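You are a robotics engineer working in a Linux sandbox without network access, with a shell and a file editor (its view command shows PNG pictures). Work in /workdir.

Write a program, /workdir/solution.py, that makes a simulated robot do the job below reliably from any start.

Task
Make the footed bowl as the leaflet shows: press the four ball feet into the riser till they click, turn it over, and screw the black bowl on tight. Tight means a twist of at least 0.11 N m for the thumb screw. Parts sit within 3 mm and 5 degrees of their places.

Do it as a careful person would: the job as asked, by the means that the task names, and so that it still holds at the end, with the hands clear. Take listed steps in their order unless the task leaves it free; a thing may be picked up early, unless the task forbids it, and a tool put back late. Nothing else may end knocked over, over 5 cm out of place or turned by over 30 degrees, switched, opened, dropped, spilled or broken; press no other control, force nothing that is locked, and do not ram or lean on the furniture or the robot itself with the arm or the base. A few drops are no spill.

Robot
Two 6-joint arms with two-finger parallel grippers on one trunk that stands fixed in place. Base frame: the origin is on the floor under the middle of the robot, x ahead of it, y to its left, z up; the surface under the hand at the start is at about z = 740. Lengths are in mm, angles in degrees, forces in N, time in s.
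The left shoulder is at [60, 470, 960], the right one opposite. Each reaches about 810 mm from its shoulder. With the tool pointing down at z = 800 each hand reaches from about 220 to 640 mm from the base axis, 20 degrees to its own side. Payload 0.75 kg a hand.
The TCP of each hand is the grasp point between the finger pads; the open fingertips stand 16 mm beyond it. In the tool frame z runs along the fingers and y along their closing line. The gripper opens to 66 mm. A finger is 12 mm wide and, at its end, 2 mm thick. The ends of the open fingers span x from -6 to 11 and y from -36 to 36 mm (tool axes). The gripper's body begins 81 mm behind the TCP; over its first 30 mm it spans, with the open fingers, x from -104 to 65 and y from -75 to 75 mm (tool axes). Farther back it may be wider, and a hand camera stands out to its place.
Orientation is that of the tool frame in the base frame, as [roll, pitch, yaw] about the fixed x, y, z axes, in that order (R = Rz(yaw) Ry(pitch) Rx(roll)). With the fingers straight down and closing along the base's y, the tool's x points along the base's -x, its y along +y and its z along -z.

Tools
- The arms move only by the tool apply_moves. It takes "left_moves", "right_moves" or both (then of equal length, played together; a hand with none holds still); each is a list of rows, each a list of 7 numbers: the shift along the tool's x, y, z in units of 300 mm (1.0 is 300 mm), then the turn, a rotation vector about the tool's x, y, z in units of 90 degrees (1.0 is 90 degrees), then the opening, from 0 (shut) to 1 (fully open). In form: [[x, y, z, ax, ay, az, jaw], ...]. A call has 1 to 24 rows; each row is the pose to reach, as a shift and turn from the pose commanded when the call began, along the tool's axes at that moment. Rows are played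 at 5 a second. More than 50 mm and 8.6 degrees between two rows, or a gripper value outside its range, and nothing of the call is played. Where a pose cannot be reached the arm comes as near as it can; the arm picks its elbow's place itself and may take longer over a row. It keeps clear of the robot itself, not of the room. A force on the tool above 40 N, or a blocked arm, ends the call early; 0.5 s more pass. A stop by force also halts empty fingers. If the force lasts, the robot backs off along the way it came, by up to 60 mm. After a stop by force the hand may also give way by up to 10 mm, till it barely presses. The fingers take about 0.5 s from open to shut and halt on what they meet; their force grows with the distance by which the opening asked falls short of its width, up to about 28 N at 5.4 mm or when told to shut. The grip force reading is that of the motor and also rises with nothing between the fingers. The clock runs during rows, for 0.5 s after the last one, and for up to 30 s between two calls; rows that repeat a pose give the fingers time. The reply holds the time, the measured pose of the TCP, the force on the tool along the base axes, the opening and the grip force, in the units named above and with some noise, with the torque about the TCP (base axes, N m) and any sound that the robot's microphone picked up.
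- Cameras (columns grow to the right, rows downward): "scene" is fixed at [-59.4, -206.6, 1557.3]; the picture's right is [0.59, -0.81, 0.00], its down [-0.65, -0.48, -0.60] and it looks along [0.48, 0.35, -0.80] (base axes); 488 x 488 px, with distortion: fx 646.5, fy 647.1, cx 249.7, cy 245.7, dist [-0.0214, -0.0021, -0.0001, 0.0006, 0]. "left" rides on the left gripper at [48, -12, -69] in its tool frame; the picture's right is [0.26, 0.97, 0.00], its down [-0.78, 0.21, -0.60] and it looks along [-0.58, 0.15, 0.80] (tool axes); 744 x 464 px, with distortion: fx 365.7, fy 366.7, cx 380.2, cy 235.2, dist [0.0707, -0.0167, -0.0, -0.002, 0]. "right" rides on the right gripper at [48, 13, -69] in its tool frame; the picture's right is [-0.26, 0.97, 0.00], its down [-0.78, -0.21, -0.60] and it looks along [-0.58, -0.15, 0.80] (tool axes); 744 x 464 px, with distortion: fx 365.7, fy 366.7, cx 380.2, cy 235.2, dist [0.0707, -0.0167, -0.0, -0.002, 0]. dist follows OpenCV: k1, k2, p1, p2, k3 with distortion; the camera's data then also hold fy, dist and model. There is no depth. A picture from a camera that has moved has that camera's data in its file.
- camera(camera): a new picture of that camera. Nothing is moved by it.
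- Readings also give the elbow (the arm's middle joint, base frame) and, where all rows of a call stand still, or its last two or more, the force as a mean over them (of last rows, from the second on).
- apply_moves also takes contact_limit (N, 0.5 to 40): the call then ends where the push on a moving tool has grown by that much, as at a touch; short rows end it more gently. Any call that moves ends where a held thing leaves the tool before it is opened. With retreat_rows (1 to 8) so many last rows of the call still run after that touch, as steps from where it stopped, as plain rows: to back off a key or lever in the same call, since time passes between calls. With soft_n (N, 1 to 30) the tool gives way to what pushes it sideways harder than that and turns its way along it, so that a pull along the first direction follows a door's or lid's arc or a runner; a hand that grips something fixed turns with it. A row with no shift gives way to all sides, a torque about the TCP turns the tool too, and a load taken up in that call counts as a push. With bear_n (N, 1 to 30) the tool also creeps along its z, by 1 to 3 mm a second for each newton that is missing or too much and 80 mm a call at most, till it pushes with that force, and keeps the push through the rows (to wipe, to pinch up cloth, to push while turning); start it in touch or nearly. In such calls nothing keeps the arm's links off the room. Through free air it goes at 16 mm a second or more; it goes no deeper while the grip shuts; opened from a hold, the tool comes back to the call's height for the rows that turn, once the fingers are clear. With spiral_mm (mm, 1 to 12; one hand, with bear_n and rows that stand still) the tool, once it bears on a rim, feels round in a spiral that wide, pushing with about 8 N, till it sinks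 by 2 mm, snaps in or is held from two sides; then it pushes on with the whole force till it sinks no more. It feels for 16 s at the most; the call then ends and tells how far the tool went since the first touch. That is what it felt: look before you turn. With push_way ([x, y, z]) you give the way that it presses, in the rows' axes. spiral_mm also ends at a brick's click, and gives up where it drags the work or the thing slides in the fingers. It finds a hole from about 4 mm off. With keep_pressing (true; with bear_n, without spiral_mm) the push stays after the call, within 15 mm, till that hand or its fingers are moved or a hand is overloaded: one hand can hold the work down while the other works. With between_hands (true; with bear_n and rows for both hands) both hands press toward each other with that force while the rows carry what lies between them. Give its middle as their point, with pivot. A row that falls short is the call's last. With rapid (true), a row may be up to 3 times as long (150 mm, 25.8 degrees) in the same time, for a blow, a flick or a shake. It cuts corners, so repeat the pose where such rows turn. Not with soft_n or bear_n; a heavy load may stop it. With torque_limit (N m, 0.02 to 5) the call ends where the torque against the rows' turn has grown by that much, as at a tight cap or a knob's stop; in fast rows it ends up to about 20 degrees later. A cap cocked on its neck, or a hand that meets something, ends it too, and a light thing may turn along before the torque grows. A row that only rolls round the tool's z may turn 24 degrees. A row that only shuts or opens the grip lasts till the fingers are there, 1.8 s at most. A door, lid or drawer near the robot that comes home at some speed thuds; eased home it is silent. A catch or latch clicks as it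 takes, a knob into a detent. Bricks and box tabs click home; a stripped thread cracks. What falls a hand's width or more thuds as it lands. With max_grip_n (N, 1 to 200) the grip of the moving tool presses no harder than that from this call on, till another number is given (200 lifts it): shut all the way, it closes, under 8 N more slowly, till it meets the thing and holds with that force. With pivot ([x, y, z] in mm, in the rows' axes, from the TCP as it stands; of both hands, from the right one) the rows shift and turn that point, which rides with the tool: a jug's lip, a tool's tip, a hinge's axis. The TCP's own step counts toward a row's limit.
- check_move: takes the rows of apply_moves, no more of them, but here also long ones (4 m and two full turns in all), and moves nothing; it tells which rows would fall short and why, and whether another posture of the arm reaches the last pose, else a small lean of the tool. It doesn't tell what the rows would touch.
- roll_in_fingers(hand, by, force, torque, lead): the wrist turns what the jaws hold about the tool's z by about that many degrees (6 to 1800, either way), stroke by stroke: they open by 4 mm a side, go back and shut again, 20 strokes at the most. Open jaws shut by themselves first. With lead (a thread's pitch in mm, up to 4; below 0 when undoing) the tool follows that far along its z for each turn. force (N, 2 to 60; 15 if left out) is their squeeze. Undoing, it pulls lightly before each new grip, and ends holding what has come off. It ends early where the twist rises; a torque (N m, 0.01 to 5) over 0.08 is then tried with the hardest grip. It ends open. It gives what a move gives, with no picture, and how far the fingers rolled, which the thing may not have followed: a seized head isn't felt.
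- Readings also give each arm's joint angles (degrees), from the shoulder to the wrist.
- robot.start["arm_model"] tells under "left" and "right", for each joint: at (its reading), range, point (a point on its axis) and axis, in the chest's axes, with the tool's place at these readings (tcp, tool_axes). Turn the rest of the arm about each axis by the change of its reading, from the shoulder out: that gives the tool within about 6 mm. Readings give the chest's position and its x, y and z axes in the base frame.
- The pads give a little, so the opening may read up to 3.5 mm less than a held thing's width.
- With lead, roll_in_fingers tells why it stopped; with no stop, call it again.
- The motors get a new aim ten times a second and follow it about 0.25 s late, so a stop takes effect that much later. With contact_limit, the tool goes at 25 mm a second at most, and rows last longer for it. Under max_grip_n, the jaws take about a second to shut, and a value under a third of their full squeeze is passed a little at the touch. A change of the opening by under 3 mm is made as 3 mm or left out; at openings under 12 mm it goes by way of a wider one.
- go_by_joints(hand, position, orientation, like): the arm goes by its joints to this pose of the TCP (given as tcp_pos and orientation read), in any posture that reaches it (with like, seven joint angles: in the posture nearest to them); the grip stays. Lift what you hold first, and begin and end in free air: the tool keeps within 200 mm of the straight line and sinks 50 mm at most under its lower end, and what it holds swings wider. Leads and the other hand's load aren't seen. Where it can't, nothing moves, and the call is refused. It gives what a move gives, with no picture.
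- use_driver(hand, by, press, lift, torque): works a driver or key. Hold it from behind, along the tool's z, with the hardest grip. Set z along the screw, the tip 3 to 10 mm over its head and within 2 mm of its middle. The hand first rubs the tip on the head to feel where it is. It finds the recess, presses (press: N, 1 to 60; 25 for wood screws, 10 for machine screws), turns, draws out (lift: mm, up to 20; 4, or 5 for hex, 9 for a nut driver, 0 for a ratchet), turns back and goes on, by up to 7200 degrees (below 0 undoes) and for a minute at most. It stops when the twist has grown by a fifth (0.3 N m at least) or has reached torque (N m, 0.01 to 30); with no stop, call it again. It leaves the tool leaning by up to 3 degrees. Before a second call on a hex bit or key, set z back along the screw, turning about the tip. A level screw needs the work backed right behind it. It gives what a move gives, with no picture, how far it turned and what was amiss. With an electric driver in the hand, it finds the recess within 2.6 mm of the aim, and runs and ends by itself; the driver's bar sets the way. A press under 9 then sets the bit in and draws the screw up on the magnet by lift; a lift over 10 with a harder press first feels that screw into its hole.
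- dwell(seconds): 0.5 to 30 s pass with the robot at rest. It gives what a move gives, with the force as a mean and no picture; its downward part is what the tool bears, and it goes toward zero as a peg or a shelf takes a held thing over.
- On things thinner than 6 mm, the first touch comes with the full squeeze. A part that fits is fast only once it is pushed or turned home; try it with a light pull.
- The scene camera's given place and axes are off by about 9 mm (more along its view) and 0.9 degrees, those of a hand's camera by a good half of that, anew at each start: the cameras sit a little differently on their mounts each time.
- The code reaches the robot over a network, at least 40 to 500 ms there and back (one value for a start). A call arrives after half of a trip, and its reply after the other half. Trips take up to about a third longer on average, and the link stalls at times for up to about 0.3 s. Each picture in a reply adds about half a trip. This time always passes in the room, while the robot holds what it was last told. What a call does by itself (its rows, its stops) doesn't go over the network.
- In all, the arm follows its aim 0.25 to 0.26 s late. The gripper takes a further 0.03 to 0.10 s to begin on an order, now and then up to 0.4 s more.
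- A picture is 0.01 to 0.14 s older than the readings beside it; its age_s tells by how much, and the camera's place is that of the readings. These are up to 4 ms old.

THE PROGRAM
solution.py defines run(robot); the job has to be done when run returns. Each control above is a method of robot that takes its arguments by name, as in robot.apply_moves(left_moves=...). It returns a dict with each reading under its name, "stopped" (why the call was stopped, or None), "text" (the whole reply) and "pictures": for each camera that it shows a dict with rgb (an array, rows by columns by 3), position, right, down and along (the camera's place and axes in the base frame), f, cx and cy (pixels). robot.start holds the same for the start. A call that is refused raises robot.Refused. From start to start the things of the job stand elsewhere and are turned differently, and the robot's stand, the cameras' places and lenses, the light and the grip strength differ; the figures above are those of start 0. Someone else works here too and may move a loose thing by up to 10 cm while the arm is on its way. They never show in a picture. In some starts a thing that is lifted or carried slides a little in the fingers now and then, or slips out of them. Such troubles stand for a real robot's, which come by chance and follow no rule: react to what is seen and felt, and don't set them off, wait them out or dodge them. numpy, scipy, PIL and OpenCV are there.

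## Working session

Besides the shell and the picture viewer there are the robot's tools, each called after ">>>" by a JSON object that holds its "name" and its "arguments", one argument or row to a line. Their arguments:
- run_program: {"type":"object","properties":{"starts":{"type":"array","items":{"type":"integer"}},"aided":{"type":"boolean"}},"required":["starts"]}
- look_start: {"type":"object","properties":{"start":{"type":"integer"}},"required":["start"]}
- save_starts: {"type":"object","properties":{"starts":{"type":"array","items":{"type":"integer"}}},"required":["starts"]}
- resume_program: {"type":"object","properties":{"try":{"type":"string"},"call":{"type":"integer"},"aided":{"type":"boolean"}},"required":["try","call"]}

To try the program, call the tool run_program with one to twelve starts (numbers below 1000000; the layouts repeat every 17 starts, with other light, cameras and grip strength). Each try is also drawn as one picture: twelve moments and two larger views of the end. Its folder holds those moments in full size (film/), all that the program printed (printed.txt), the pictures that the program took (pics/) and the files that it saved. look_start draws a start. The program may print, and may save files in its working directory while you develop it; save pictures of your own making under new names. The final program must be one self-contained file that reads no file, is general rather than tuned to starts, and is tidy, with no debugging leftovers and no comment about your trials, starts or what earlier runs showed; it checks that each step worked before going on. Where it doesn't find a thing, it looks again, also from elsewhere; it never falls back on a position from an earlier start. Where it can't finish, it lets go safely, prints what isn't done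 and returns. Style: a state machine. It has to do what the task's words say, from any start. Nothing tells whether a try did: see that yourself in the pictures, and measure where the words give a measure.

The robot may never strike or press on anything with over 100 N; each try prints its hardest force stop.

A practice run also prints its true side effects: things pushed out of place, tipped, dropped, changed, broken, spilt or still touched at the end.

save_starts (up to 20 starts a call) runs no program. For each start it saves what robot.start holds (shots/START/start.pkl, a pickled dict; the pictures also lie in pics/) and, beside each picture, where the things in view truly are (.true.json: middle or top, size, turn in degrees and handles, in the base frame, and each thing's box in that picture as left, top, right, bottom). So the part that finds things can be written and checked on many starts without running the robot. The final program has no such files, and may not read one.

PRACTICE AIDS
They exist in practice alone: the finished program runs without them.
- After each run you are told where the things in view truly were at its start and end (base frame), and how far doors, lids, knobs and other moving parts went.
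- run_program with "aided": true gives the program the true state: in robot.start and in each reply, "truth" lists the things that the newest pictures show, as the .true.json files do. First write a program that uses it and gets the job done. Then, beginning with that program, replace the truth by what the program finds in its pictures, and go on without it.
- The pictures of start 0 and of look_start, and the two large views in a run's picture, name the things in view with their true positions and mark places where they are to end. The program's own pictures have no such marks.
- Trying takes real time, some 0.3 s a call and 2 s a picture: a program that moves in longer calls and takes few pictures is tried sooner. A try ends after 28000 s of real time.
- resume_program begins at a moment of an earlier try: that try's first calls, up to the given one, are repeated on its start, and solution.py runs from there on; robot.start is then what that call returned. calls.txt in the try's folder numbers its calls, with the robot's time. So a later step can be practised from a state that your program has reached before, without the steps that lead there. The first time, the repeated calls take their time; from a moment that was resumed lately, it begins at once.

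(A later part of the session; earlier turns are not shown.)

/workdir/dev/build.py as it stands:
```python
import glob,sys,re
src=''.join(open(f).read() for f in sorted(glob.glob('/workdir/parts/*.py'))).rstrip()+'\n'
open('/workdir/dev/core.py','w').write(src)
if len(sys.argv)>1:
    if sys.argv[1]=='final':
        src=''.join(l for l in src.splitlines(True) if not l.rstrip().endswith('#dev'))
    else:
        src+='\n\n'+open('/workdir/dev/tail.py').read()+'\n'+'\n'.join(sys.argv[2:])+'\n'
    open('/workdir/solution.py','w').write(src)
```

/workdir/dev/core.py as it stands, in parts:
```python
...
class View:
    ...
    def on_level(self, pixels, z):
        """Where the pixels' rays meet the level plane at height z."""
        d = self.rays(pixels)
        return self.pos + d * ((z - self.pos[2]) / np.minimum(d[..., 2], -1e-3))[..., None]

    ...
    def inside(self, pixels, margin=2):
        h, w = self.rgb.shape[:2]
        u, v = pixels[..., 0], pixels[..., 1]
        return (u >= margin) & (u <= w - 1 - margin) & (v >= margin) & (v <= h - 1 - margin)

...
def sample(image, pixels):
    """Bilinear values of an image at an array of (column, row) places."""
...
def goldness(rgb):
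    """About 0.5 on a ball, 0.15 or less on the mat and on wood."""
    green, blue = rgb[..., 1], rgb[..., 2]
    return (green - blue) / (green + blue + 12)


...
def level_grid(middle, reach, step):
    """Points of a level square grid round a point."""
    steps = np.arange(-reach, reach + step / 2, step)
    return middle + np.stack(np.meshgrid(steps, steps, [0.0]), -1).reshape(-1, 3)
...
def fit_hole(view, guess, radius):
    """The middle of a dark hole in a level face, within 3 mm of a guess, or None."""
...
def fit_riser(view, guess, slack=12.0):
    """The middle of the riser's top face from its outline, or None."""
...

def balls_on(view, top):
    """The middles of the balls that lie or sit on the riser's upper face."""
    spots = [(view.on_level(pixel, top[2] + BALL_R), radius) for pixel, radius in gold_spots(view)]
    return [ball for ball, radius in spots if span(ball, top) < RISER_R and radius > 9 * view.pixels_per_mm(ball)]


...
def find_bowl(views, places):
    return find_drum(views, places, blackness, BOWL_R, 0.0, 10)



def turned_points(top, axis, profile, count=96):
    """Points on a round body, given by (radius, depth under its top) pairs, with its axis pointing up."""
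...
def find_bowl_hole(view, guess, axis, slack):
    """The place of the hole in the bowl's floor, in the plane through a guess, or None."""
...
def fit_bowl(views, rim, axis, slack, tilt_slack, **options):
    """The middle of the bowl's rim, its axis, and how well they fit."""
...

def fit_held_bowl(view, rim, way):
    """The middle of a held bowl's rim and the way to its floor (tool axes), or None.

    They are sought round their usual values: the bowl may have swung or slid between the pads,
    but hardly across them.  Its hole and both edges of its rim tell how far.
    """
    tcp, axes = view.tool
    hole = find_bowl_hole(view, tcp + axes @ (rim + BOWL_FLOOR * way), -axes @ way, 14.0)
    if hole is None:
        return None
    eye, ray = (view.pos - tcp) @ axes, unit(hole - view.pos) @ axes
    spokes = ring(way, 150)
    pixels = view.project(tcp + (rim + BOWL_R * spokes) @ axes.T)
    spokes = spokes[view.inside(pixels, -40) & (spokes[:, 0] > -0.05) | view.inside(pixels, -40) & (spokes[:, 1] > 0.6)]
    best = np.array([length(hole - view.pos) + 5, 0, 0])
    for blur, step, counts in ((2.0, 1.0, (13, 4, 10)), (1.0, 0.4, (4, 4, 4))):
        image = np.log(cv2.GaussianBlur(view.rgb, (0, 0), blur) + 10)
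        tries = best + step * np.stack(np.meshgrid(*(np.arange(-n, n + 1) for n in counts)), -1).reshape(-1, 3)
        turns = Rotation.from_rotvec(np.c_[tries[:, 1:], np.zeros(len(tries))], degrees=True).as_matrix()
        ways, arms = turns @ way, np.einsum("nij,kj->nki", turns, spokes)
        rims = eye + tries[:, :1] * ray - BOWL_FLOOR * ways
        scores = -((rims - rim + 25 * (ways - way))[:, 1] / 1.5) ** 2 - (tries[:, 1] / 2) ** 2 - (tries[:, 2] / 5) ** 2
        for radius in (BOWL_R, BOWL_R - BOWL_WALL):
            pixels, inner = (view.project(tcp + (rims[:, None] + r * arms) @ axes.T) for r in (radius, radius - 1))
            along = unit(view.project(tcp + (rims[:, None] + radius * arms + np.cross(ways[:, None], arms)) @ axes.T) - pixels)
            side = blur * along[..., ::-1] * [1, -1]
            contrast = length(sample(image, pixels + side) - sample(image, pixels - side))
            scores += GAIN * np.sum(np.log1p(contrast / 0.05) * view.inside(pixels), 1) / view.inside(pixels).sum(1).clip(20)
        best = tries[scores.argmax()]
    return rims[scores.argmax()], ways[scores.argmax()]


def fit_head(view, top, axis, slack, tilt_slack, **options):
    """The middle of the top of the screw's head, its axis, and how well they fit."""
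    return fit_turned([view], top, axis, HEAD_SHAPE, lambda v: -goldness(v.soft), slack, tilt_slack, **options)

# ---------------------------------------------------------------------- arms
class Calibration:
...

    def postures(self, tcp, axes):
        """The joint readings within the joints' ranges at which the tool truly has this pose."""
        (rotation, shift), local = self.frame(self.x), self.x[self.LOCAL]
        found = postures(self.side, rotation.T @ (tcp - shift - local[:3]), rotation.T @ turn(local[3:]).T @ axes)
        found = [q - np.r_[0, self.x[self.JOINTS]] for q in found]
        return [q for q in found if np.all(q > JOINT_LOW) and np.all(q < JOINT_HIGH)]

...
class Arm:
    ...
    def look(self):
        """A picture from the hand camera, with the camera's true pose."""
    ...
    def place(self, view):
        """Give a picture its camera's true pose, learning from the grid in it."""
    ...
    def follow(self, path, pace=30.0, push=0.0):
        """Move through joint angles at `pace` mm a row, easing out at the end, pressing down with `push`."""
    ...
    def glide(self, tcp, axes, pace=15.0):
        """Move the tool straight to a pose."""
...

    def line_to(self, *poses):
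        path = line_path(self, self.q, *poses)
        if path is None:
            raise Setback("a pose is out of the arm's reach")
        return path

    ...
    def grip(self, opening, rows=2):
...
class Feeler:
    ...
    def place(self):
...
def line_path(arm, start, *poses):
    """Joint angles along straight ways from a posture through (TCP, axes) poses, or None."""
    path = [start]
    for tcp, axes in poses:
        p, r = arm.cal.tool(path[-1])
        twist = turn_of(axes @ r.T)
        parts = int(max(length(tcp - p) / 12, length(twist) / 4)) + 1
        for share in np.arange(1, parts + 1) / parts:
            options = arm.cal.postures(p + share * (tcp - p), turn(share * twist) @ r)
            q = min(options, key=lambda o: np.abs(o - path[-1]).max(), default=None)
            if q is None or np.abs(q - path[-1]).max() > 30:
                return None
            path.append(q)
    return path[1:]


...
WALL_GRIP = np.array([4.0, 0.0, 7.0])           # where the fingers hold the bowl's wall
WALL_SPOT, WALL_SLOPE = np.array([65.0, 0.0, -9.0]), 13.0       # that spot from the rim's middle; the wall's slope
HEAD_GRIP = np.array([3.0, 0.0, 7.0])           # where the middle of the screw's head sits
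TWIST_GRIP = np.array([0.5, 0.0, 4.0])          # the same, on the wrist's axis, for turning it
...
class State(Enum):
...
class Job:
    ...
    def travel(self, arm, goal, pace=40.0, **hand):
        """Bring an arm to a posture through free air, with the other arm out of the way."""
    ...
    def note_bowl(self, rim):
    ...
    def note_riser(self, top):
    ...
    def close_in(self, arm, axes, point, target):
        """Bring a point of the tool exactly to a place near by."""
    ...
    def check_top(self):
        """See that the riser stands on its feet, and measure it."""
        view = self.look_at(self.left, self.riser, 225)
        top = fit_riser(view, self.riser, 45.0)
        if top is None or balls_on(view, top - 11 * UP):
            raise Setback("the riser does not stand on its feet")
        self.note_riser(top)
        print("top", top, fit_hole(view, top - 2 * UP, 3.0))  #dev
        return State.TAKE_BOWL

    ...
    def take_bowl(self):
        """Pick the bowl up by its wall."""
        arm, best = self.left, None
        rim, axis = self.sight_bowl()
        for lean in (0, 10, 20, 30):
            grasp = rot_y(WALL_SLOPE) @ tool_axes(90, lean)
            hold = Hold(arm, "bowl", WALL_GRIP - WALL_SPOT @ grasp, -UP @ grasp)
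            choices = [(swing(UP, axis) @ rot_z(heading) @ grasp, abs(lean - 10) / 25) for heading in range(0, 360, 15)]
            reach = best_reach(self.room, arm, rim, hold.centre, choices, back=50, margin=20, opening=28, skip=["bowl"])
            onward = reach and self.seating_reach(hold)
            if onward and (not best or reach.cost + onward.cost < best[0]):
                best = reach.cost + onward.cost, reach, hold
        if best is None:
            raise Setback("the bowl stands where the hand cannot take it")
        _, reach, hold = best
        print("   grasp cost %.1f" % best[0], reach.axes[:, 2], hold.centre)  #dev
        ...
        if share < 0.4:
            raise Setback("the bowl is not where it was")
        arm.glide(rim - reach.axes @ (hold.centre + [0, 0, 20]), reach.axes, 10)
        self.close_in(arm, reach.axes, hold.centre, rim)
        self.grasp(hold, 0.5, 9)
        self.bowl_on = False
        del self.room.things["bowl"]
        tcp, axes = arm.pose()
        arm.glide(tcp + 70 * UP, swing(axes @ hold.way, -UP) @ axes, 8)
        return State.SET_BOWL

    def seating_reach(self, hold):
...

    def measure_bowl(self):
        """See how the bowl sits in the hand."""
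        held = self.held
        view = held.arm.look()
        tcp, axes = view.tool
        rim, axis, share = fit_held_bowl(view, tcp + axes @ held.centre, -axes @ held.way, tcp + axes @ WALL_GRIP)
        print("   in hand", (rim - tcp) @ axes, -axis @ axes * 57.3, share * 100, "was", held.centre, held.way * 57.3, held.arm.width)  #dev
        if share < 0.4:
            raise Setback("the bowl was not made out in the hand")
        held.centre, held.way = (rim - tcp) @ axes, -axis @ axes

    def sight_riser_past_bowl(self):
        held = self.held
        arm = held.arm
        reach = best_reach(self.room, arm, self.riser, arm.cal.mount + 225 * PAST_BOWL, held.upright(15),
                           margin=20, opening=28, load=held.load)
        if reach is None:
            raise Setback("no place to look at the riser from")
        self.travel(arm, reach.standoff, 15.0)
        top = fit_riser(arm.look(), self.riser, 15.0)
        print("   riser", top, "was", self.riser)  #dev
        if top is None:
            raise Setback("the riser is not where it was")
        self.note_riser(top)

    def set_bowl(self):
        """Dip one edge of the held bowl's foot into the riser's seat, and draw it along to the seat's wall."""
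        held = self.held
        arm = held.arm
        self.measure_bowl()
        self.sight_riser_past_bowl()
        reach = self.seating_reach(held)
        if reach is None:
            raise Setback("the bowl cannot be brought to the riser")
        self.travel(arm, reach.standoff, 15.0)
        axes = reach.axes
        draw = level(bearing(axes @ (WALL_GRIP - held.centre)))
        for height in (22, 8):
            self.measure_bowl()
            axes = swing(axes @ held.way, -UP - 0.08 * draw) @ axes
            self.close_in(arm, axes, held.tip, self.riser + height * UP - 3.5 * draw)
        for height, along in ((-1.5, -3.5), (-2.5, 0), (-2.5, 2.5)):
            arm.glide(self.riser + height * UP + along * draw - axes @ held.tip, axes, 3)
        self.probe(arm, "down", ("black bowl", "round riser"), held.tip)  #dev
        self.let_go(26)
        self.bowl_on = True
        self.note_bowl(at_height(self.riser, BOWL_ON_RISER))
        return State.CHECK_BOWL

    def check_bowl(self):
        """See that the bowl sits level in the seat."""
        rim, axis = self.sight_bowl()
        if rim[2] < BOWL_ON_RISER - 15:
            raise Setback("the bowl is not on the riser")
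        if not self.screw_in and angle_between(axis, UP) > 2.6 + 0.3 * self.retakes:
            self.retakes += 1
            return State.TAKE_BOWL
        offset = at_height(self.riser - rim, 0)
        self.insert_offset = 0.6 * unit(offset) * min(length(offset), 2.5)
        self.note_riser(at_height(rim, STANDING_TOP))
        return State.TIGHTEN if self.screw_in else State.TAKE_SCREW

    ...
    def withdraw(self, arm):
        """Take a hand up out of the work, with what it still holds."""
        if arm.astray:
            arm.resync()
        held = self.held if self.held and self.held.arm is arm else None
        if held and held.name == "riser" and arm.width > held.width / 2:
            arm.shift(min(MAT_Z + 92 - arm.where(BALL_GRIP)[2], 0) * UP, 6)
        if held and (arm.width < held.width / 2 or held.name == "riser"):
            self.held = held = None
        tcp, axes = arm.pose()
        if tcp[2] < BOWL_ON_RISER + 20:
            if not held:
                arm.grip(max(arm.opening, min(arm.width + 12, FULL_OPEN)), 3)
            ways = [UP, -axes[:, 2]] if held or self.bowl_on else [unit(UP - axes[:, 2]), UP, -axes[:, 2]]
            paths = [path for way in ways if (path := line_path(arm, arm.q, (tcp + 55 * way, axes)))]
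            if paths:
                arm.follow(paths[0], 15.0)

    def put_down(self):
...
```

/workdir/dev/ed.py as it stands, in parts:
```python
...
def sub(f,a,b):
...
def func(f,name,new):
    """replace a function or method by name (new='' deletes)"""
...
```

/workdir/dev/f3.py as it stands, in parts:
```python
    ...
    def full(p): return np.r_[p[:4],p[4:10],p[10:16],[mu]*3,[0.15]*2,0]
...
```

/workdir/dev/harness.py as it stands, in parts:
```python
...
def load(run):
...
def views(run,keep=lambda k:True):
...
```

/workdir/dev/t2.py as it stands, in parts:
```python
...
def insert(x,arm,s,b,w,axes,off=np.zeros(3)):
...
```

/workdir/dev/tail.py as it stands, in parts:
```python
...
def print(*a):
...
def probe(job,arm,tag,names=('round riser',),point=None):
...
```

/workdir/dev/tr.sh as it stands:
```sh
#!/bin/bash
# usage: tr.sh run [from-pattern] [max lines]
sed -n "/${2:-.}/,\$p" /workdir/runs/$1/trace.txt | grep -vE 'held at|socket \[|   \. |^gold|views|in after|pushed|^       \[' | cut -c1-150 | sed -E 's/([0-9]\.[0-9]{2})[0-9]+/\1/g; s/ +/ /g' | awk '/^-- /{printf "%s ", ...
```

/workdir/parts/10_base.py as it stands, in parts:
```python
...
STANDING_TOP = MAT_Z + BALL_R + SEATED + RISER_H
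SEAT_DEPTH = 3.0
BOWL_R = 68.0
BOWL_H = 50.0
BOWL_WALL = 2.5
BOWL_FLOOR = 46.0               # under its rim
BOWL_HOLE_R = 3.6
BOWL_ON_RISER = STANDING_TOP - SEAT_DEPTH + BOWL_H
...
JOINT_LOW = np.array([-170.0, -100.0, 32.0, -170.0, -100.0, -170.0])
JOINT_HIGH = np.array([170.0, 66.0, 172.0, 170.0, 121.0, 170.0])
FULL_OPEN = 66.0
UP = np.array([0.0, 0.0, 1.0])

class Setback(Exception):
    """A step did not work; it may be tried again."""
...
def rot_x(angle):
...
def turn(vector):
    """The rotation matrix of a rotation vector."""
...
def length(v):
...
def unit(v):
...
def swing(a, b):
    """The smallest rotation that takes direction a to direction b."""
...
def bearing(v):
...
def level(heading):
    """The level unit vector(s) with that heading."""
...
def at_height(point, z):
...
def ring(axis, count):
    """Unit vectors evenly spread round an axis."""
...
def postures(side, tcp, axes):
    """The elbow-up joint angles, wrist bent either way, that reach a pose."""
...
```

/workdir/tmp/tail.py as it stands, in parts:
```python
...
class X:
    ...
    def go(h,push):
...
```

```bash
cd /workdir; for s in 20 22 28 33; do echo == $s; grep -E "^   \. down #|^   riser|^top" runs/028_start$s/trace.txt | grep -v "\[(\[.*)\]$zzz" | cut -c1-210 | sed -E 's/ +/ /g' | head -14; done; grep -E "\. down" runs/028_start33/trace.txt | cut -c1-220 | sed -E 's/ +/ /g'
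```

```text
== 20
top [427.8 203. 790.1] [428. 202.7 788.1]
 riser None was [427.8 203. 790.1]
top [427.9 202.6 790.1] [427.5 202.6 788.1]
 riser None was [427.9 202.6 790.1]
top [427.9 202.6 790.1] [427.5 202.7 788.1]
 riser None was [427.9 202.6 790.1]
top [427.9 202.6 790.1] [427.6 202.6 788.1]
 riser None was [427.9 202.6 790.1]
top [427.8 202.6 790.1] [427.5 202.5 788.1]
 riser None was [427.8 202.6 790.1]
top [427.9 202.6 790.1] [427.5 202.6 788.1]
 riser None was [427.9 202.6 790.1]
top [427.9 202.5 790.1] [427.6 202.6 788.1]
 riser None was [427.9 202.5 790.1]
== 22
top [298.3 236.1 790.1] [298.6 235.8 788.1]
 riser [296.9 236.1 790.1] was [298.3 236.1 790.1]
== 28
top [345.8 101.4 790.1] [345.7 102.4 788.1]
 riser None was [345.8 101.4 790.1]
top [345.6 102.4 790.1] [345.2 102.3 788.1]
 riser None was [345.6 102.4 790.1]
top [345.5 102.4 790.1] [345.3 102.3 788.1]
 riser [346.3 103.8 790.1] was [345.5 102.4 790.1]
== 33
top [323.8 73.5 790.1] [324.4 75.4 788.1]
 riser [323.8 76.6 790.1] was [323.8 73.5 790.1]
 riser [321.2 73.5 790.1] was [323.8 76.6 790.1]
 riser [323.3 70.4 790.1] was [325. 65. 790.1]
 riser [323.3 70.1 790.1] was [320. 70. 790.1]
 riser [322.4 70.4 790.1] was [323.3 70.1 790.1]
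 riser [322.2 69.3 790.1] was [320. 70. 790.1]
 riser [321.1 71. 790.1] was [322.2 69.3 790.1]
 riser [321. 70.6 790.1] was [321.1 71. 790.1]
 . down #762 [333.3 89.7 801.5] F [ 1.3 -0.9 1.4] w 22.8 [([302.0, 32.0, 799.0], 145, 19.0)]
 . down #794 [321.4 75.2 788.2] F [ 0.4 1.3 -0.2] w 2.8 [([307.0, 55.0, 781.0], 180, 22.0), ([297.0, 60.0, 818.0], 7, 48.0)]
 . down #829 [320.2 72.1 788.7] F [-2.6 7.9 -0.6] w 2.1 [([306.0, 53.0, 781.0], 180, 22.0), ([301.0, 48.0, 818.0], 1, 50.0)]
 . down #934 [321.4 69.8 789.2] F [-1.8 7.3 -0.7] w 1.8 [([308.0, 50.0, 781.0], 180, 21.0), ([302.0, 45.0, 819.0], 3, 42.0)]
 . down #992 [322. 68.3 788.3] F [-2. 7.4 -0.9] w 2.1 [([308.0, 50.0, 781.0], 180, 21.0), ([301.0, 43.0, 819.0], 3, 37.0)]
 . down #1026 [320.7 70. 788.2] F [-1.7 4.6 0. ] w 2.1 [([307.0, 50.0, 781.0], 180, 21.0), ([301.0, 45.0, 819.0], 3, 40.0)]
 . down #1085 [319.6 68.9 788.3] F [-2.5 5.3 -0.2] w 2.1 [([307.0, 50.0, 781.0], 180, 21.0), ([298.0, 45.0, 819.0], 4, 19.0)]
 . down #1120 [319.6 69.9 789.2] F [-1.6 6.3 -0.7] w 2.8 [([305.0, 50.0, 781.0], 180, 22.0), ([298.0, 45.0, 819.0], 2, 25.0)]
 . down #1152 [320.7 71.1 788.6] F [-2. 6.7 -0.6] w 1.8 [([305.0, 50.0, 781.0], 180, 21.0), ([300.0, 47.0, 818.0], 2, 32.0)]
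```

```bash
cd /workdir; cat > tmp/q2.py <<'E'
import sys; sys.path.insert(0,'/workdir/dev')
from harness import *
import numpy as np
np.set_printoptions(precision=1,suppress=True,linewidth=220)
for run,side,ns in (('028_start33','left',range(820,831)),('028_start28','right',range(538,554))):
    n=0
    for name,k,r in list(load(run))[1:]:
        if name.startswith('note'): continue
        n+=1
        if n in ns and r and side+'_joint angles' in r: print(n,name,np.array(r[side+'_joint angles']),np.array(r[side+'_tcp_pos']),np.array(r[side+'_wrist_force']))
E
python3 tmp/q2.py; dev/tr.sh 028_start28 TAKE_SCREW 40
```

```text
820 apply_moves [ 70.8  53.4   0.   42.4 -17.9  96.1  65.3] [293.6 -14.8 874.7] [-2.4  7.7 -1.7]
821 apply_moves [ 71.1  53.8   0.   41.7 -17.8  96.5  65.4] [291.4 -16.1 874. ] [-3.3  7.4 -1.6]
823 apply_moves [ 70.5  55.1   0.   41.7 -16.9  95.5  65.3] [293.7 -16.5 861. ] [-0.7  1.2 -0.7]
824 apply_moves [ 70.7  55.1   0.   41.7 -16.8  95.8  65.4] [291.2 -16.4 861. ] [ 0.5 -3.3 -1. ]
825 apply_moves [ 70.5  55.4   0.   41.6 -16.8  95.6  65.3] [293.2 -15.9 858.3] [-2.1  5.6 -0.1]
826 apply_moves [ 70.6  55.6   0.   42.4 -16.8  94.6  65.9] [292.4 -16.  852. ] [-0.2 -0.8  0.7]
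827 apply_moves [ 70.8  56.9   0.   40.4 -16.8  95.6  65.4] [291.4 -19.1 849.8] [-1.9  6.9 -0.5]
828 apply_moves [ 70.9  57.7   0.   38.8 -16.8  96.3  65.3] [291.2 -21.5 849.8] [-2.6  7.9 -0.6]
830 apply_moves [ 70.9  57.7   0.   38.8 -16.8  96.3  65.3] [291.1 -21.8 849.9] [-1.6  3.7 -0.2]
538 apply_moves [65.2 63.6  0.  32.9 -4.4 67.   6.2] [345.3 114.8 815.8] [-1.2 -5.   0.8]
539 apply_moves [65.2 63.7  0.  32.8 -4.4 67.1  6.2] [345.2 114.3 814.5] [-3.3 -6.9  0.4]
540 apply_moves [65.2 63.8  0.  32.6 -4.4 66.4  6.2] [346.2 116.5 814.7] [-1.4 -1.1  0.7]
541 apply_moves [65.2 64.   0.  32.6 -4.5 66.4  6.3] [346.7 116.3 813.4] [-1.6 -4.7  0. ]
542 apply_moves [65.2 63.9  0.  33.  -4.5 65.6  6.4] [347.1 117.5 812.4] [-1.2 -2.   4.2]
543 apply_moves [65.2 63.8  0.  33.3 -4.4 65.4  6.4] [347.1 117.3 812.3] [2.6 4.2 9.1]
544 apply_moves [65.2 63.5  0.  33.8 -4.2 65.9  6.1] [345.2 115.2 812.4] [3.  8.1 1.1]
545 apply_moves [65.3 63.4  0.  33.8 -4.5 66.2  6.3] [344.6 114.3 812.4] [ 1.7  3.5 -0.4]
546 apply_moves [65.3 63.4  0.  33.9 -4.7 65.9  6.3] [345.5 114.5 812.8] [ 2.4  6.5 -0.2]
547 apply_moves [65.2 63.3  0.  34.3 -4.7 65.1  6.3] [346.8 115.6 812.7] [-1.7  0.5  4.7]
548 apply_moves [65.3 63.9  0.  33.  -4.9 66.   6.1] [347.1 115.9 812.8] [-5.2 -5.2  2.8]
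549 apply_moves [65.4 64.2  0.  32.4 -5.2 66.5  6.3] [347.  116.5 812.9] [-2.4 -4.   3.8]
550 apply_moves [65.6 63.6  0.  33.5 -5.7 65.8  6.3] [346.  115.9 813. ] [3.1 7.7 0. ]
552 apply_moves [65.6 63.4  0.  33.8 -5.8 65.8  6.3] [346.  115.4 813.2] [ 0.1  1.7 -1.6]
553 apply_moves [65.6 63.4  0.  33.7 -5.8 66.1  6.3] [345.8 114.6 813.6] [-0.7  0.1 -0.9]
TAKE_SCREW#517 screw right cost 3.8 [0.4 0. 0.9]
 head [ 480.8 -117.4 785.8] 87.0
 head [ 480.3 -117.4 786.4] 83.0
SET_SCREW#529  rim [342.2 106.1 836.3] 83.67
 in hand [ 2.8 -0.8 7.4] [22.5 1.4 52.7] [13.4 -0.1 32.2] 76.05
 in hand [ 3.3 -0.6 6.6] [18. -0.2 54.4] [11.8 -0.7 32.2] 80.55
 hole [341.8 105.5 791.1]
 in hand [ 3.5 -0.6 5.8] [25.2 0.3 51.4] [15.4 -0.5 30. ] 78.57
 hole [341.7 105.8 791.1]
Setback in set_screw: a pose is out of the arm's reach
RECOVER#552 SURVEY#554 bowl [345. 115. 837.1] 0.88
CHECK_BOWL#576 bowl [343.5 106. 835.8] [ 0. 0.1 57.3] 99.43
 [343.5 106. 835.8] [ 0. 0.1 57.3] 2 False
TAKE_SCREW#582 Setback in take_screw: the screw was not seen
RECOVER#582 SURVEY#582 bowl [345. 115. 837.1] 0.88
CHECK_BOWL#603 bowl [343.4 106. 835.8] [-0. 0.1 57.3] 100.0
 [343.5 106. 835.8] [-0. 0.1 57.3] 2 False
TAKE_SCREW#609 Setback in take_screw: the screw was not seen
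RECOVER#609 SURVEY#609 bowl [340. 100. 837.1] 0.86
CHECK_BOWL#628 bowl [343.3 106.1 835.7] [-0.3 0.1 57.3] 100.0
 [343.3 106.1 835.7] [-0.3 0.1 57.3] 0 True
TIGHTEN#634  head [343.8 106.8 817. ] 97.95
 head [343.7 106.7 817.7] 98.97
 stroke 270.0 idle 0.02 0.01 0.07 0.02 -0.03 -0.01 0.02 [-0.5 -0.6 10.8] 24.1
 head [344.2 107.6 817.4] 94.89
 stroke 270.0 idle 0.02 -0.01 0.02 0.01 0.04 0.02 0.04 [ 0.3 0.5 12.3] 24.1
 head [343.6 106.9 816.9] 93.87
 stroke 270.0 idle 0.02 -0.02 0.00 -0.01 0.01 0.02 -0.01 [ 1.4 -1.1 7.9] 24.1
 head [344. 107.5 815.9] 93.87
 stroke 270.0 idle 0.02 0.00 0.01 0.04 0.04 0.03 0.03 [-0.8 -1.1 13.4] 24.1
 head [344.8 107.4 815.4] 94.89
 stroke 270.0 idle 0.02 0.02 0.05 0.01 0.07 -0.01 0.01 [-1.6 0.5 9.8] 24.1
 head [345.3 107.3 814.6] 95.91
 stroke 270.0 idle 0.02 0.01 0.04 0.03 0.05 0.03 0.03 [ 0.3 0. 10.3] 24.1
 head [344.1 107.8 813.7] 92.85
 stroke 270.0 idle 0.02 0.03 -0.00 0.02 0.00 0.01 -0.00 [-1.1 -0.4 13.3] 24.1
 head [344.4 107.6 812.9] 96.90
 stroke 270.0 idle 0.02 0.01 0.01 0.04 -0.00 0.04 0.21 [-0.5 -0.8 13.3] 24.1
 head [345. 108.3 812.1] 95.91
 stroke 60.0 idle 0.02 0.37 0.36 [-1.7 0.5 16.9] 24.1
```

```bash
cd /workdir; cat > tmp/q2.py <<'E'
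import sys; sys.path.insert(0,'/workdir/dev')
from harness import *
import numpy as np, glob, os
st=next(load('028_start28'))[2]
print([j['range'] for j in st['arm_model']['left']['joints']] if 'joints' in st['arm_model']['left'] else st['arm_model']['left'])
lo=np.full(7,999.);hi=-lo; txt=set()
for run in sorted(os.listdir('runs')):
    if not os.path.exists(f'runs/{run}/log.pkl') or run<'015': continue
    for name,k,r in load(run):
        if name=='apply_moves' and 'left_joint angles' in r:
            for s in ('left','right'):
                q=np.array(r[s+'_joint angles']); lo=np.minimum(lo,q); hi=np.maximum(hi,q)
            for l in r['text'].splitlines():
                if 'short' in l or 'reach' in l: txt.add(l[:200])
print(lo,hi); print(list(txt)[:5])
E
python3 tmp/q2.py
```

```text
{'at': [61.61, 24.11, 0.0, 59.84, 0.07, 97.34, 61.32], 'range': [[-175.0, 175.0], [-104.0, 70.0], [0.0, 0.0], [2.0, 178.0], [-175.0, 175.0], [-105.0, 126.0], [-175.0, 175.0]], 'point': [[60.0, 470.0, -48.0], [60.0, 470.0, 0.0], [60.0, 470.0, 0.0], [144.1, 314.4, 249.5], [238.7, 139.4, 270.6], [286.0, 51.9, 281.1], [284.7, 54.0, 176.4]], 'axis': [[0.0, 0.0, -1.0], [0.8797, 0.4755, 0.0], [0.0, 0.0, 0.0], [0.8797, 0.4755, 0.0], [-0.4728, 0.8748, -0.1054], [0.8798, 0.4754, -0.0012], [0.0118, -0.0193, 0.9997]], 'slides': [False, False, False, False, False, False, False], 'tcp': [283.7, 55.8, 81.4], 'tool_axes': [[-0.9999, 0.0043, 0.0111], [0.0045, 0.9998, 0.0192], [-0.011, 0.0193, -0.9998]]}
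[ -27.   -18.2    0.    32.4 -148.8  -65.1 -161.6] [ 79.3  64.2   0.  155.  152.5 111.9 161.5]
[]
```

```bash
cd /workdir; python3 dev/build.py; python3 dev/show.py 3 0.6 028_start20:past_bowl:0,1 028_start22:past_bowl:0 028_start28:past_bowl:0,2 028_start33:past_bowl:0,1,2,3
```

```text
(no output)
```

View /workdir/tmp/a.png

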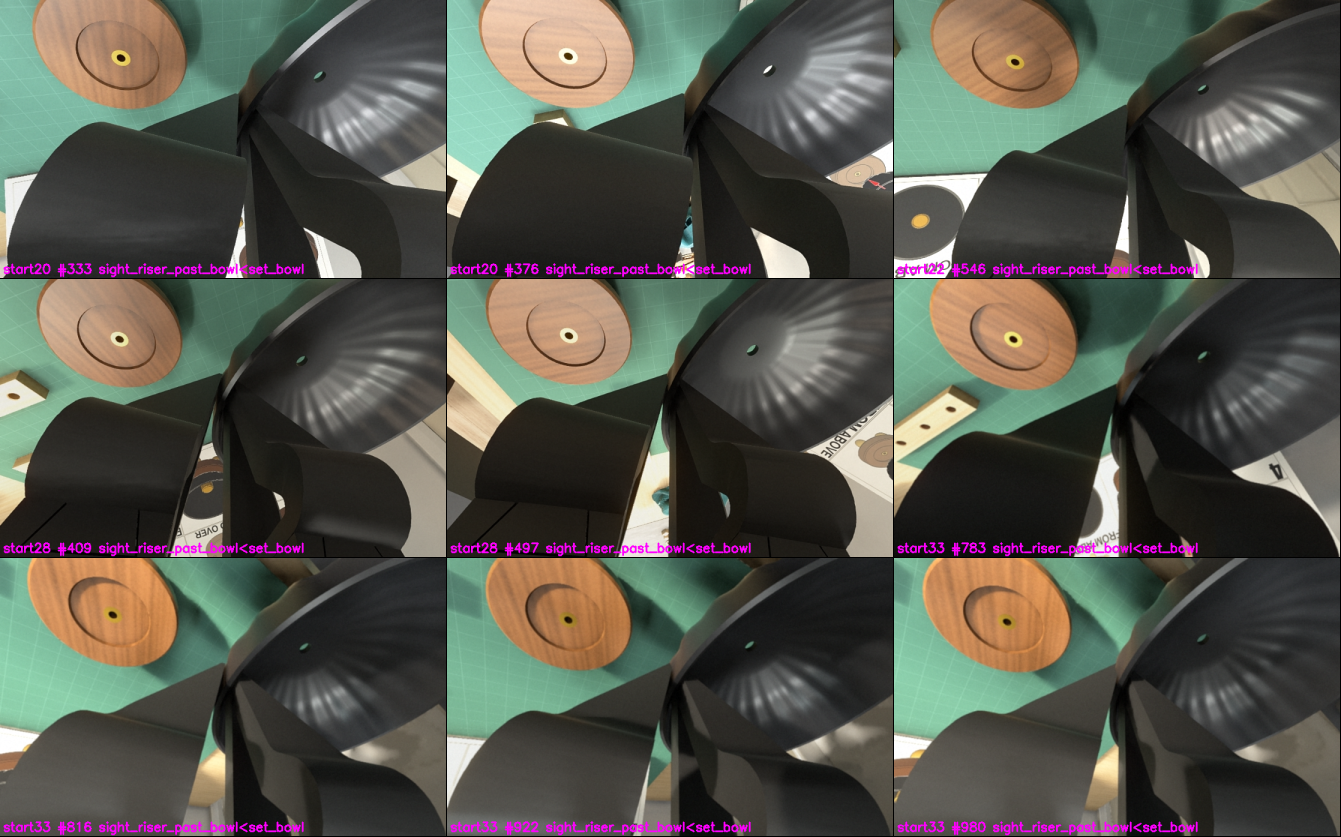

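```bash
cd /workdir; cat > tmp/e.py <<'E'
import sys; sys.path.insert(0,'/workdir/dev')
from ed import *
sub('10_base.py','BOWL_WALL = 2.5\n','BOWL_WALL = 2.3\n')
sub('10_base.py','SEAT_DEPTH = 3.0\n','SEAT_DEPTH = 3.0\nINSERT_R = 3.0                  # of the threaded hole in the seat\nINSERT_DEPTH = 2.0              # under the riser\'s face\nFOOT_R = 27.0                   # of the bowl\'s foot\n')
sub('10_base.py','JOINT_HIGH = np.array([170.0, 66.0, 172.0, 170.0, 121.0, 170.0])\n','JOINT_HIGH = np.array([170.0, 66.0, 172.0, 170.0, 121.0, 170.0])\nJOINT_RESERVE = np.array([2.0, 2.0, 7.0, 2.0, 2.0, 2.0])        # beyond these, for the small moves at the work\n')
func('40_arm.py','__dummy__','') if False else None
sub('40_arm.py','''    def postures(self, tcp, axes):
''','''    def postures(self, tcp, axes, reserve=0.0):
''')
sub('40_arm.py','np.all(q > JOINT_LOW) and np.all(q < JOINT_HIGH)]','np.all(q > JOINT_LOW - reserve) and np.all(q < JOINT_HIGH + reserve)]')
sub('50_room.py','turn(share * twist) @ r)\n','turn(share * twist) @ r, JOINT_RESERVE)\n')
sub('32_riser.py','''def balls_on(view, top):''','''def find_insert(view, guess, slack):
    """The middle of the standing riser's top face from the dark hole of its insert, or None."""
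    places, grey = level_grid(guess - INSERT_DEPTH * UP, slack, 1.0), np.log(view.soft[..., 0] + 10)
    inner, outer = (sample(grey, view.project(places[:, None] + radius * ring(UP, 8))) for radius in (1.2, 5.0))
    scores = (outer - inner).min(1)
    print("   insert %.2f" % scores.max())  #dev
    hole = fit_hole(view, places[scores.argmax()], INSERT_R) if scores.max() > 0.3 else None
    return None if hole is None else hole + INSERT_DEPTH * UP


def balls_on(view, top):''')
sub('34_bowl.py','0.0, 10)\n\n\n\n','0.0, 10)\n\n\n')
func('34_bowl.py','fit_held_bowl','''
def fit_held_bowl(view, rim, way):
    """The middle of a held bowl's rim and the way to its floor (tool axes), or None.

    They are sought round their usual values: the bowl may have swung or slid between the pads,
    but hardly across them.  Its hole and both edges of its rim tell how far.
    """
    tcp, axes = view.tool

    def project(points):
        return view.project(tcp + points @ axes.T)

    hole = find_bowl_hole(view, tcp + axes @ (rim + BOWL_FLOOR * way), -axes @ way, 14.0)
    if hole is None:
        return None
    eye, ray = (view.pos - tcp) @ axes, unit(hole - view.pos) @ axes
    spokes = ring(way, 150)
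    spokes = spokes[view.inside(project(rim + BOWL_R * spokes), -40) & ((spokes[:, 0] > -0.05) | (spokes[:, 1] > 0.6))]
    best = np.array([length(hole - view.pos) + 5, 0, 0])
    for blur, step, counts in ((2.0, 1.0, (13, 4, 10)), (1.0, 0.4, (4, 4, 4))):
        image = np.log(cv2.GaussianBlur(view.rgb, (0, 0), blur) + 10)
        tries = best + step * np.stack(np.meshgrid(*(np.arange(-n, n + 1) for n in counts)), -1).reshape(-1, 3)
        turns = Rotation.from_rotvec(np.c_[tries[:, 1:], np.zeros(len(tries))], degrees=True).as_matrix()
        ways, arms = turns @ way, np.einsum("nij,kj->nki", turns, spokes)
        rims = eye + tries[:, :1] * ray - BOWL_FLOOR * ways
        crosswise = (rims - rim + BOWL_H / 2 * (ways - way))[:, 1]
        scores = -(crosswise / 1.5) ** 2 - (tries[:, 1] / 2) ** 2 - (tries[:, 2] / 5) ** 2
        for radius in (BOWL_R, BOWL_R - BOWL_WALL):
            points = rims[:, None] + radius * arms
            pixels = project(points)
            side = blur * unit(project(points + np.cross(ways[:, None], arms)) - pixels)[..., ::-1] * [1, -1]
            contrast, shown = length(sample(image, pixels + side) - sample(image, pixels - side)), view.inside(pixels)
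            scores += 15 * np.sum(np.log1p(contrast / 0.05) * shown, 1) / shown.sum(1).clip(20)
        best = tries[scores.argmax()]
    return rims[scores.argmax()], ways[scores.argmax()]
''')
func('60_job.py','measure_bowl','''
    def measure_bowl(self, usual):
        """See how the bowl sits in the hand."""
        held = self.held
        held.centre, held.way = fit_held_bowl(held.arm.look(), *usual) or (held.centre, held.way)
        print("   in hand", held.centre, held.way * 57.3, "foot", held.tip, held.arm.width)  #dev
''')
sub('60_job.py','''        top = fit_riser(arm.look(), self.riser, 15.0)
''','''        top = find_insert(arm.look(), self.riser, 25.0)
''')
sub('60_job.py','''        arm.glide(tcp + 70 * UP, swing(axes @ hold.way, -UP) @ axes, 8)
''','''        hold.centre, hold.way = WALL_GRIP + BOWL_DROOP @ (hold.centre - WALL_GRIP) - [0, 2, 0], BOWL_DROOP @ hold.way
        arm.glide(tcp + 70 * UP, swing(axes @ hold.way, -UP) @ axes, 8)
''')
sub('60_job.py','abs(lean - 10) / 25)','abs(lean - 10) / 12)')
sub('60_job.py','HEAD_GRIP = ','BOWL_DROOP = rot_x(4.0)                         # how the held bowl hangs by its weight\nHEAD_GRIP = ')
func('60_job.py','set_bowl','''
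    def set_bowl(self):
        """Dip the near edge of the held bowl's foot into the riser's seat, draw it to the seat's wall, and lower the rest."""
        held = self.held
        arm, usual = held.arm, (held.centre, held.way)
        self.sight_riser_past_bowl()
        self.measure_bowl(usual)
        reach = self.seating_reach(held)
        if reach is None:
            raise Setback("the bowl cannot be brought to the riser")
        self.travel(arm, reach.standoff, 15.0)
        draw = level(bearing(reach.axes @ (WALL_GRIP - held.centre)))

        def pose(height, along, tilt):
            """The tool's pose with the foot's near edge that far over the riser and along from its seated place."""
            way = unit(-UP - np.tan(np.radians(tilt)) * draw)
            axes = swing(reach.axes @ held.way, way) @ reach.axes
            foot = self.riser + height * UP + (FOOT_R + along) * draw - FOOT_R * swing(-UP, way) @ draw
            return foot - axes @ held.tip, axes

        for height in (20, 7):
            self.measure_bowl(usual)
            tcp, axes = pose(height, -8, 8)
            self.close_in(arm, axes, held.tip, tcp + axes @ held.tip)
        self.probe(arm, "over", ("black bowl", "round riser"), held.tip)  #dev
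        for key in ((-4.5, -8, 8), (-4.5, 9, 8), (-3.5, 9, 3)):
            arm.glide(*pose(*key), 3)
            self.probe(arm, "seat", ("black bowl", "round riser"), held.tip)  #dev
        self.let_go(26)
        self.bowl_on, self.insert_offset = True, -2 * draw
        self.note_riser(self.riser + 5 * draw)
        self.note_bowl(at_height(self.riser, BOWL_ON_RISER))
        return State.CHECK_BOWL
''')
sub('60_job.py','''        offset = at_height(self.riser - rim, 0)
        self.insert_offset = 0.6 * unit(offset) * min(length(offset), 2.5)
''','')
func('60_job.py','let_go','''
    def let_go(self, opening):
        """Open the holding hand and draw it back along its fingers."""
        arm, self.held = self.held.arm, None
        arm.grip(opening, 3)
        arm.back_off(45, [-arm.pose()[1][:, 2], UP])
''')
sub('40_arm.py','''    def line_to(self, *poses):''','''    def back_off(self, distance, ways):
        """Move the tool along the first of these ways that the arm can go."""
        tcp, axes = self.pose()
        paths = [path for way in ways if (path := line_path(self, self.q, (tcp + distance * way, axes)))]
        if paths:
            self.follow(paths[0], 15.0)

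    def line_to(self, *poses):''')
sub('60_job.py','''            ways = [UP, -axes[:, 2]] if held or self.bowl_on else [unit(UP - axes[:, 2]), UP, -axes[:, 2]]
            paths = [path for way in ways if (path := line_path(arm, arm.q, (tcp + 55 * way, axes)))]
            if paths:
                arm.follow(paths[0], 15.0)
''','''            arm.back_off(55, [UP, -axes[:, 2]] if held or self.bowl_on else [unit(UP - axes[:, 2]), UP, -axes[:, 2]])
''')
sub('60_job.py','''        print("top", top, fit_hole(view, top - 2 * UP, 3.0))  #dev
''','''        print("top", top, find_insert(view, top, 6.0))  #dev
''')
E
python3 tmp/e.py; python3 dev/build.py; cat > tmp/q2.py <<'E'
import sys; sys.path.insert(0,'/workdir/dev')
from harness import *
import numpy as np, core
from core import *
np.set_printoptions(precision=1,suppress=True,linewidth=220)
for run,g in (('028_start20',[427.8,203]),('028_start22',[298,236]),('028_start28',[345,102]),('028_start33',[323,72])):
    for v in views(run,lambda k:'past_bowl' in k['tag'] or 'check_top' in k['tag'])[:6]:
        print(run,v.tag[:10],v.on_grid,find_insert(v,at_height(g,STANDING_TOP),25.))
E
python3 tmp/q2.py | paste - - | sed -E 's/ +/ /g'; python3 dev/show.py 4 0.45 028_start22:sight_bowl:-4: 028_start28:sight_bowl:-8:
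```

```text
 insert 1.14	028_start20 look_at<ch True [428. 202.7 790.1]
 insert 1.63	028_start20 sight_rise True [426.9 202.9 790.1]
 insert 1.50	028_start20 look_at<ch True [427.5 202.6 790.1]
 insert 1.13	028_start20 sight_rise True [428.1 203.3 790.1]
 insert 1.61	028_start20 look_at<ch True [427.5 202.7 790.1]
 insert 1.05	028_start20 sight_rise True [427.4 203.2 790.1]
 insert 1.40	028_start22 look_at<ch True [298.6 235.8 790.1]
 insert 1.48	028_start22 sight_rise True [297.7 235.6 790.1]
 insert 1.29	028_start28 look_at<ch True [345.7 102.4 790.1]
 insert 1.19	028_start28 sight_rise True [344.9 102.8 790.1]
 insert 1.29	028_start28 look_at<ch True [345.2 102.3 790.1]
 insert 1.23	028_start28 sight_rise True [345.8 103.1 790.1]
 insert 1.26	028_start28 look_at<ch True [345.3 102.3 790.1]
 insert 1.20	028_start28 sight_rise True [345.7 103.1 790.1]
 insert 1.33	028_start33 look_at<ch True [324.4 75.4 790.1]
 insert 1.49	028_start33 sight_rise True [323.8 75.9 790.1]
 insert 1.35	028_start33 sight_rise True [322. 73.4 790.1]
 insert 1.34	028_start33 sight_rise True [323.9 70.1 790.1]
 insert 1.28	028_start33 sight_rise True [324. 70. 790.1]
 insert 1.29	028_start33 sight_rise True [323. 70.1 790.1]
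```

View /workdir/tmp/a.png

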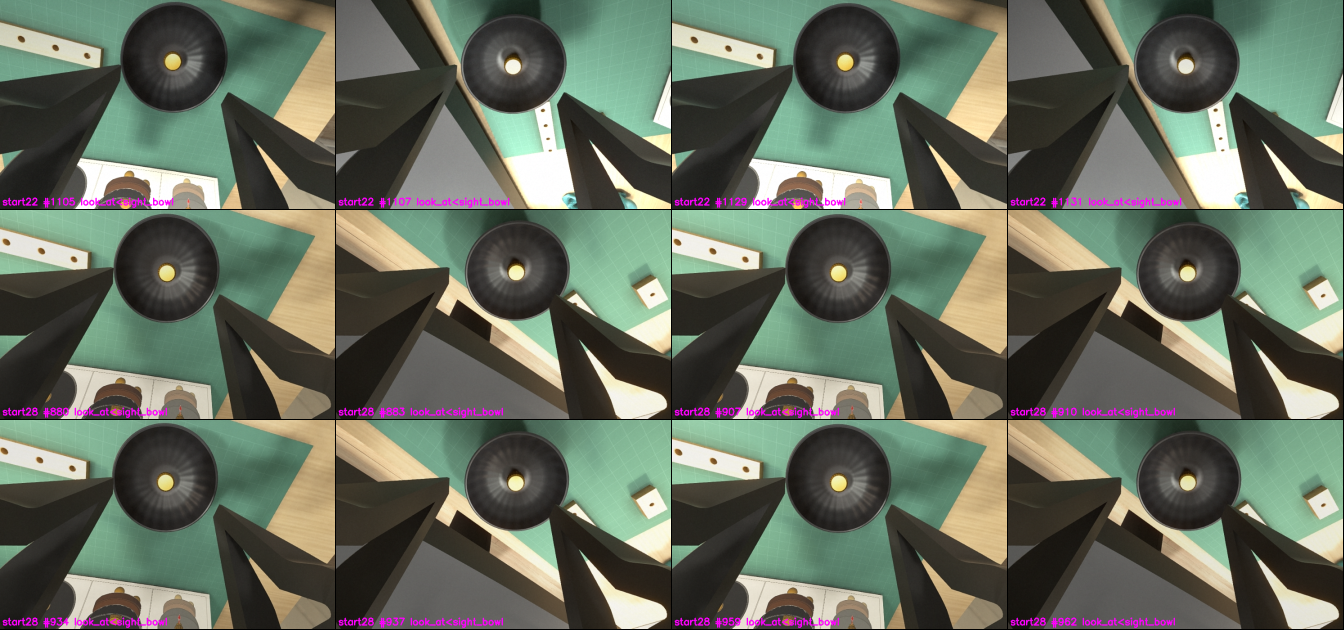

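```bash
cd /workdir; cat > tmp/q2.py <<'E'
import sys; sys.path.insert(0,'/workdir/dev')
from harness import *
import numpy as np, core
from core import *
np.set_printoptions(precision=2,suppress=True,linewidth=220)
for run in ('028_start20','028_start22','028_start28','028_start33'):
    out=[]
    for v in views(run,lambda k:'sight_bowl' in k['tag']):
        b=[t for t in v.truth if t['name']=='black bowl'][0]; z=b['centre'][2]+24
        c=v.on_level(np.array([380,140.]),z); rim,_=find_bowl([v],level_grid(c,60,3.))
        rim,ax,_=fit_bowl([v],rim,UP,np.array([5,5,.5]),.5)
        px=sample(v.soft,v.project(rim-24*UP+6*ring(UP,16)))
        s=[t for t in v.truth if t['name']=='thumb screw']; has=bool(s and np.hypot(*(np.array(s[0]['centre'])-b['centre'])[:2])<10)
        out.append('%s%.2f/%d'%('S' if has else '',np.median(goldness(px)),np.median(px[:,0])))
    print(run,*out[:40])
E
python3 tmp/q2.py
```

```text
028_start20 -0.01/138 -0.01/64 -0.01/77 -0.01/113 -0.01/68 -0.01/118 -0.01/70 -0.01/120 -0.01/76 -0.01/96 -0.01/75 -0.01/121 -0.01/71 -0.01/128 -0.01/85 -0.01/128 -0.01/77 -0.01/119 -0.01/69 -0.01/135 -0.01/74 -0.01/122 -0.01/77 -0.01/115
028_start22 0.02/87 0.01/53 0.01/81 0.02/124 S0.13/225 S0.07/227 S0.32/217 S0.03/231 S0.08/224 S0.05/215 S0.41/208 S0.03/205 S0.07/237 S0.06/242 S0.36/223 S0.02/233 S0.18/210 S0.15/226 S0.36/219 S0.03/250 S0.05/214 S0.04/206 S0.41/210 S0.03/232 S0.05/208 S0.04/222 S0.35/224 S0.03/250 S0.05/229 S0.04/232 S0.28/228 S0.02/234 S0.29/223 S0.03/246 S0.30/239 S0.03/228
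028_start28 0.02/49 0.02/55 0.02/53 0.02/77 0.02/57 0.02/73 0.02/102 0.02/79 S0.20/254 S0.10/230 S0.21/233 S0.10/228 S0.38/231 S0.24/254 S0.19/216 S0.01/238 S0.23/232 S0.11/219 S0.23/236 S0.09/243 S0.22/232 S0.11/246 S0.23/243 S0.11/238 S0.21/231 S0.11/245 S0.22/243 S0.12/229
028_start33 0.00/132 -0.00/47 0.00/91 0.00/107 0.00/72 -0.00/47 -0.00/63 0.00/92 0.01/49 -0.00/45 -0.00/72 0.00/98 0.00/43 -0.01/40 -0.00/74 0.00/85 0.00/55 -0.00/43 -0.00/64 0.00/96 0.00/76 -0.01/42 -0.00/77 0.00/88 0.01/52 -0.01/46 -0.00/55 0.00/87 -0.00/78 -0.00/42 -0.00/71 0.00/91 0.00/83 -0.00/41
```

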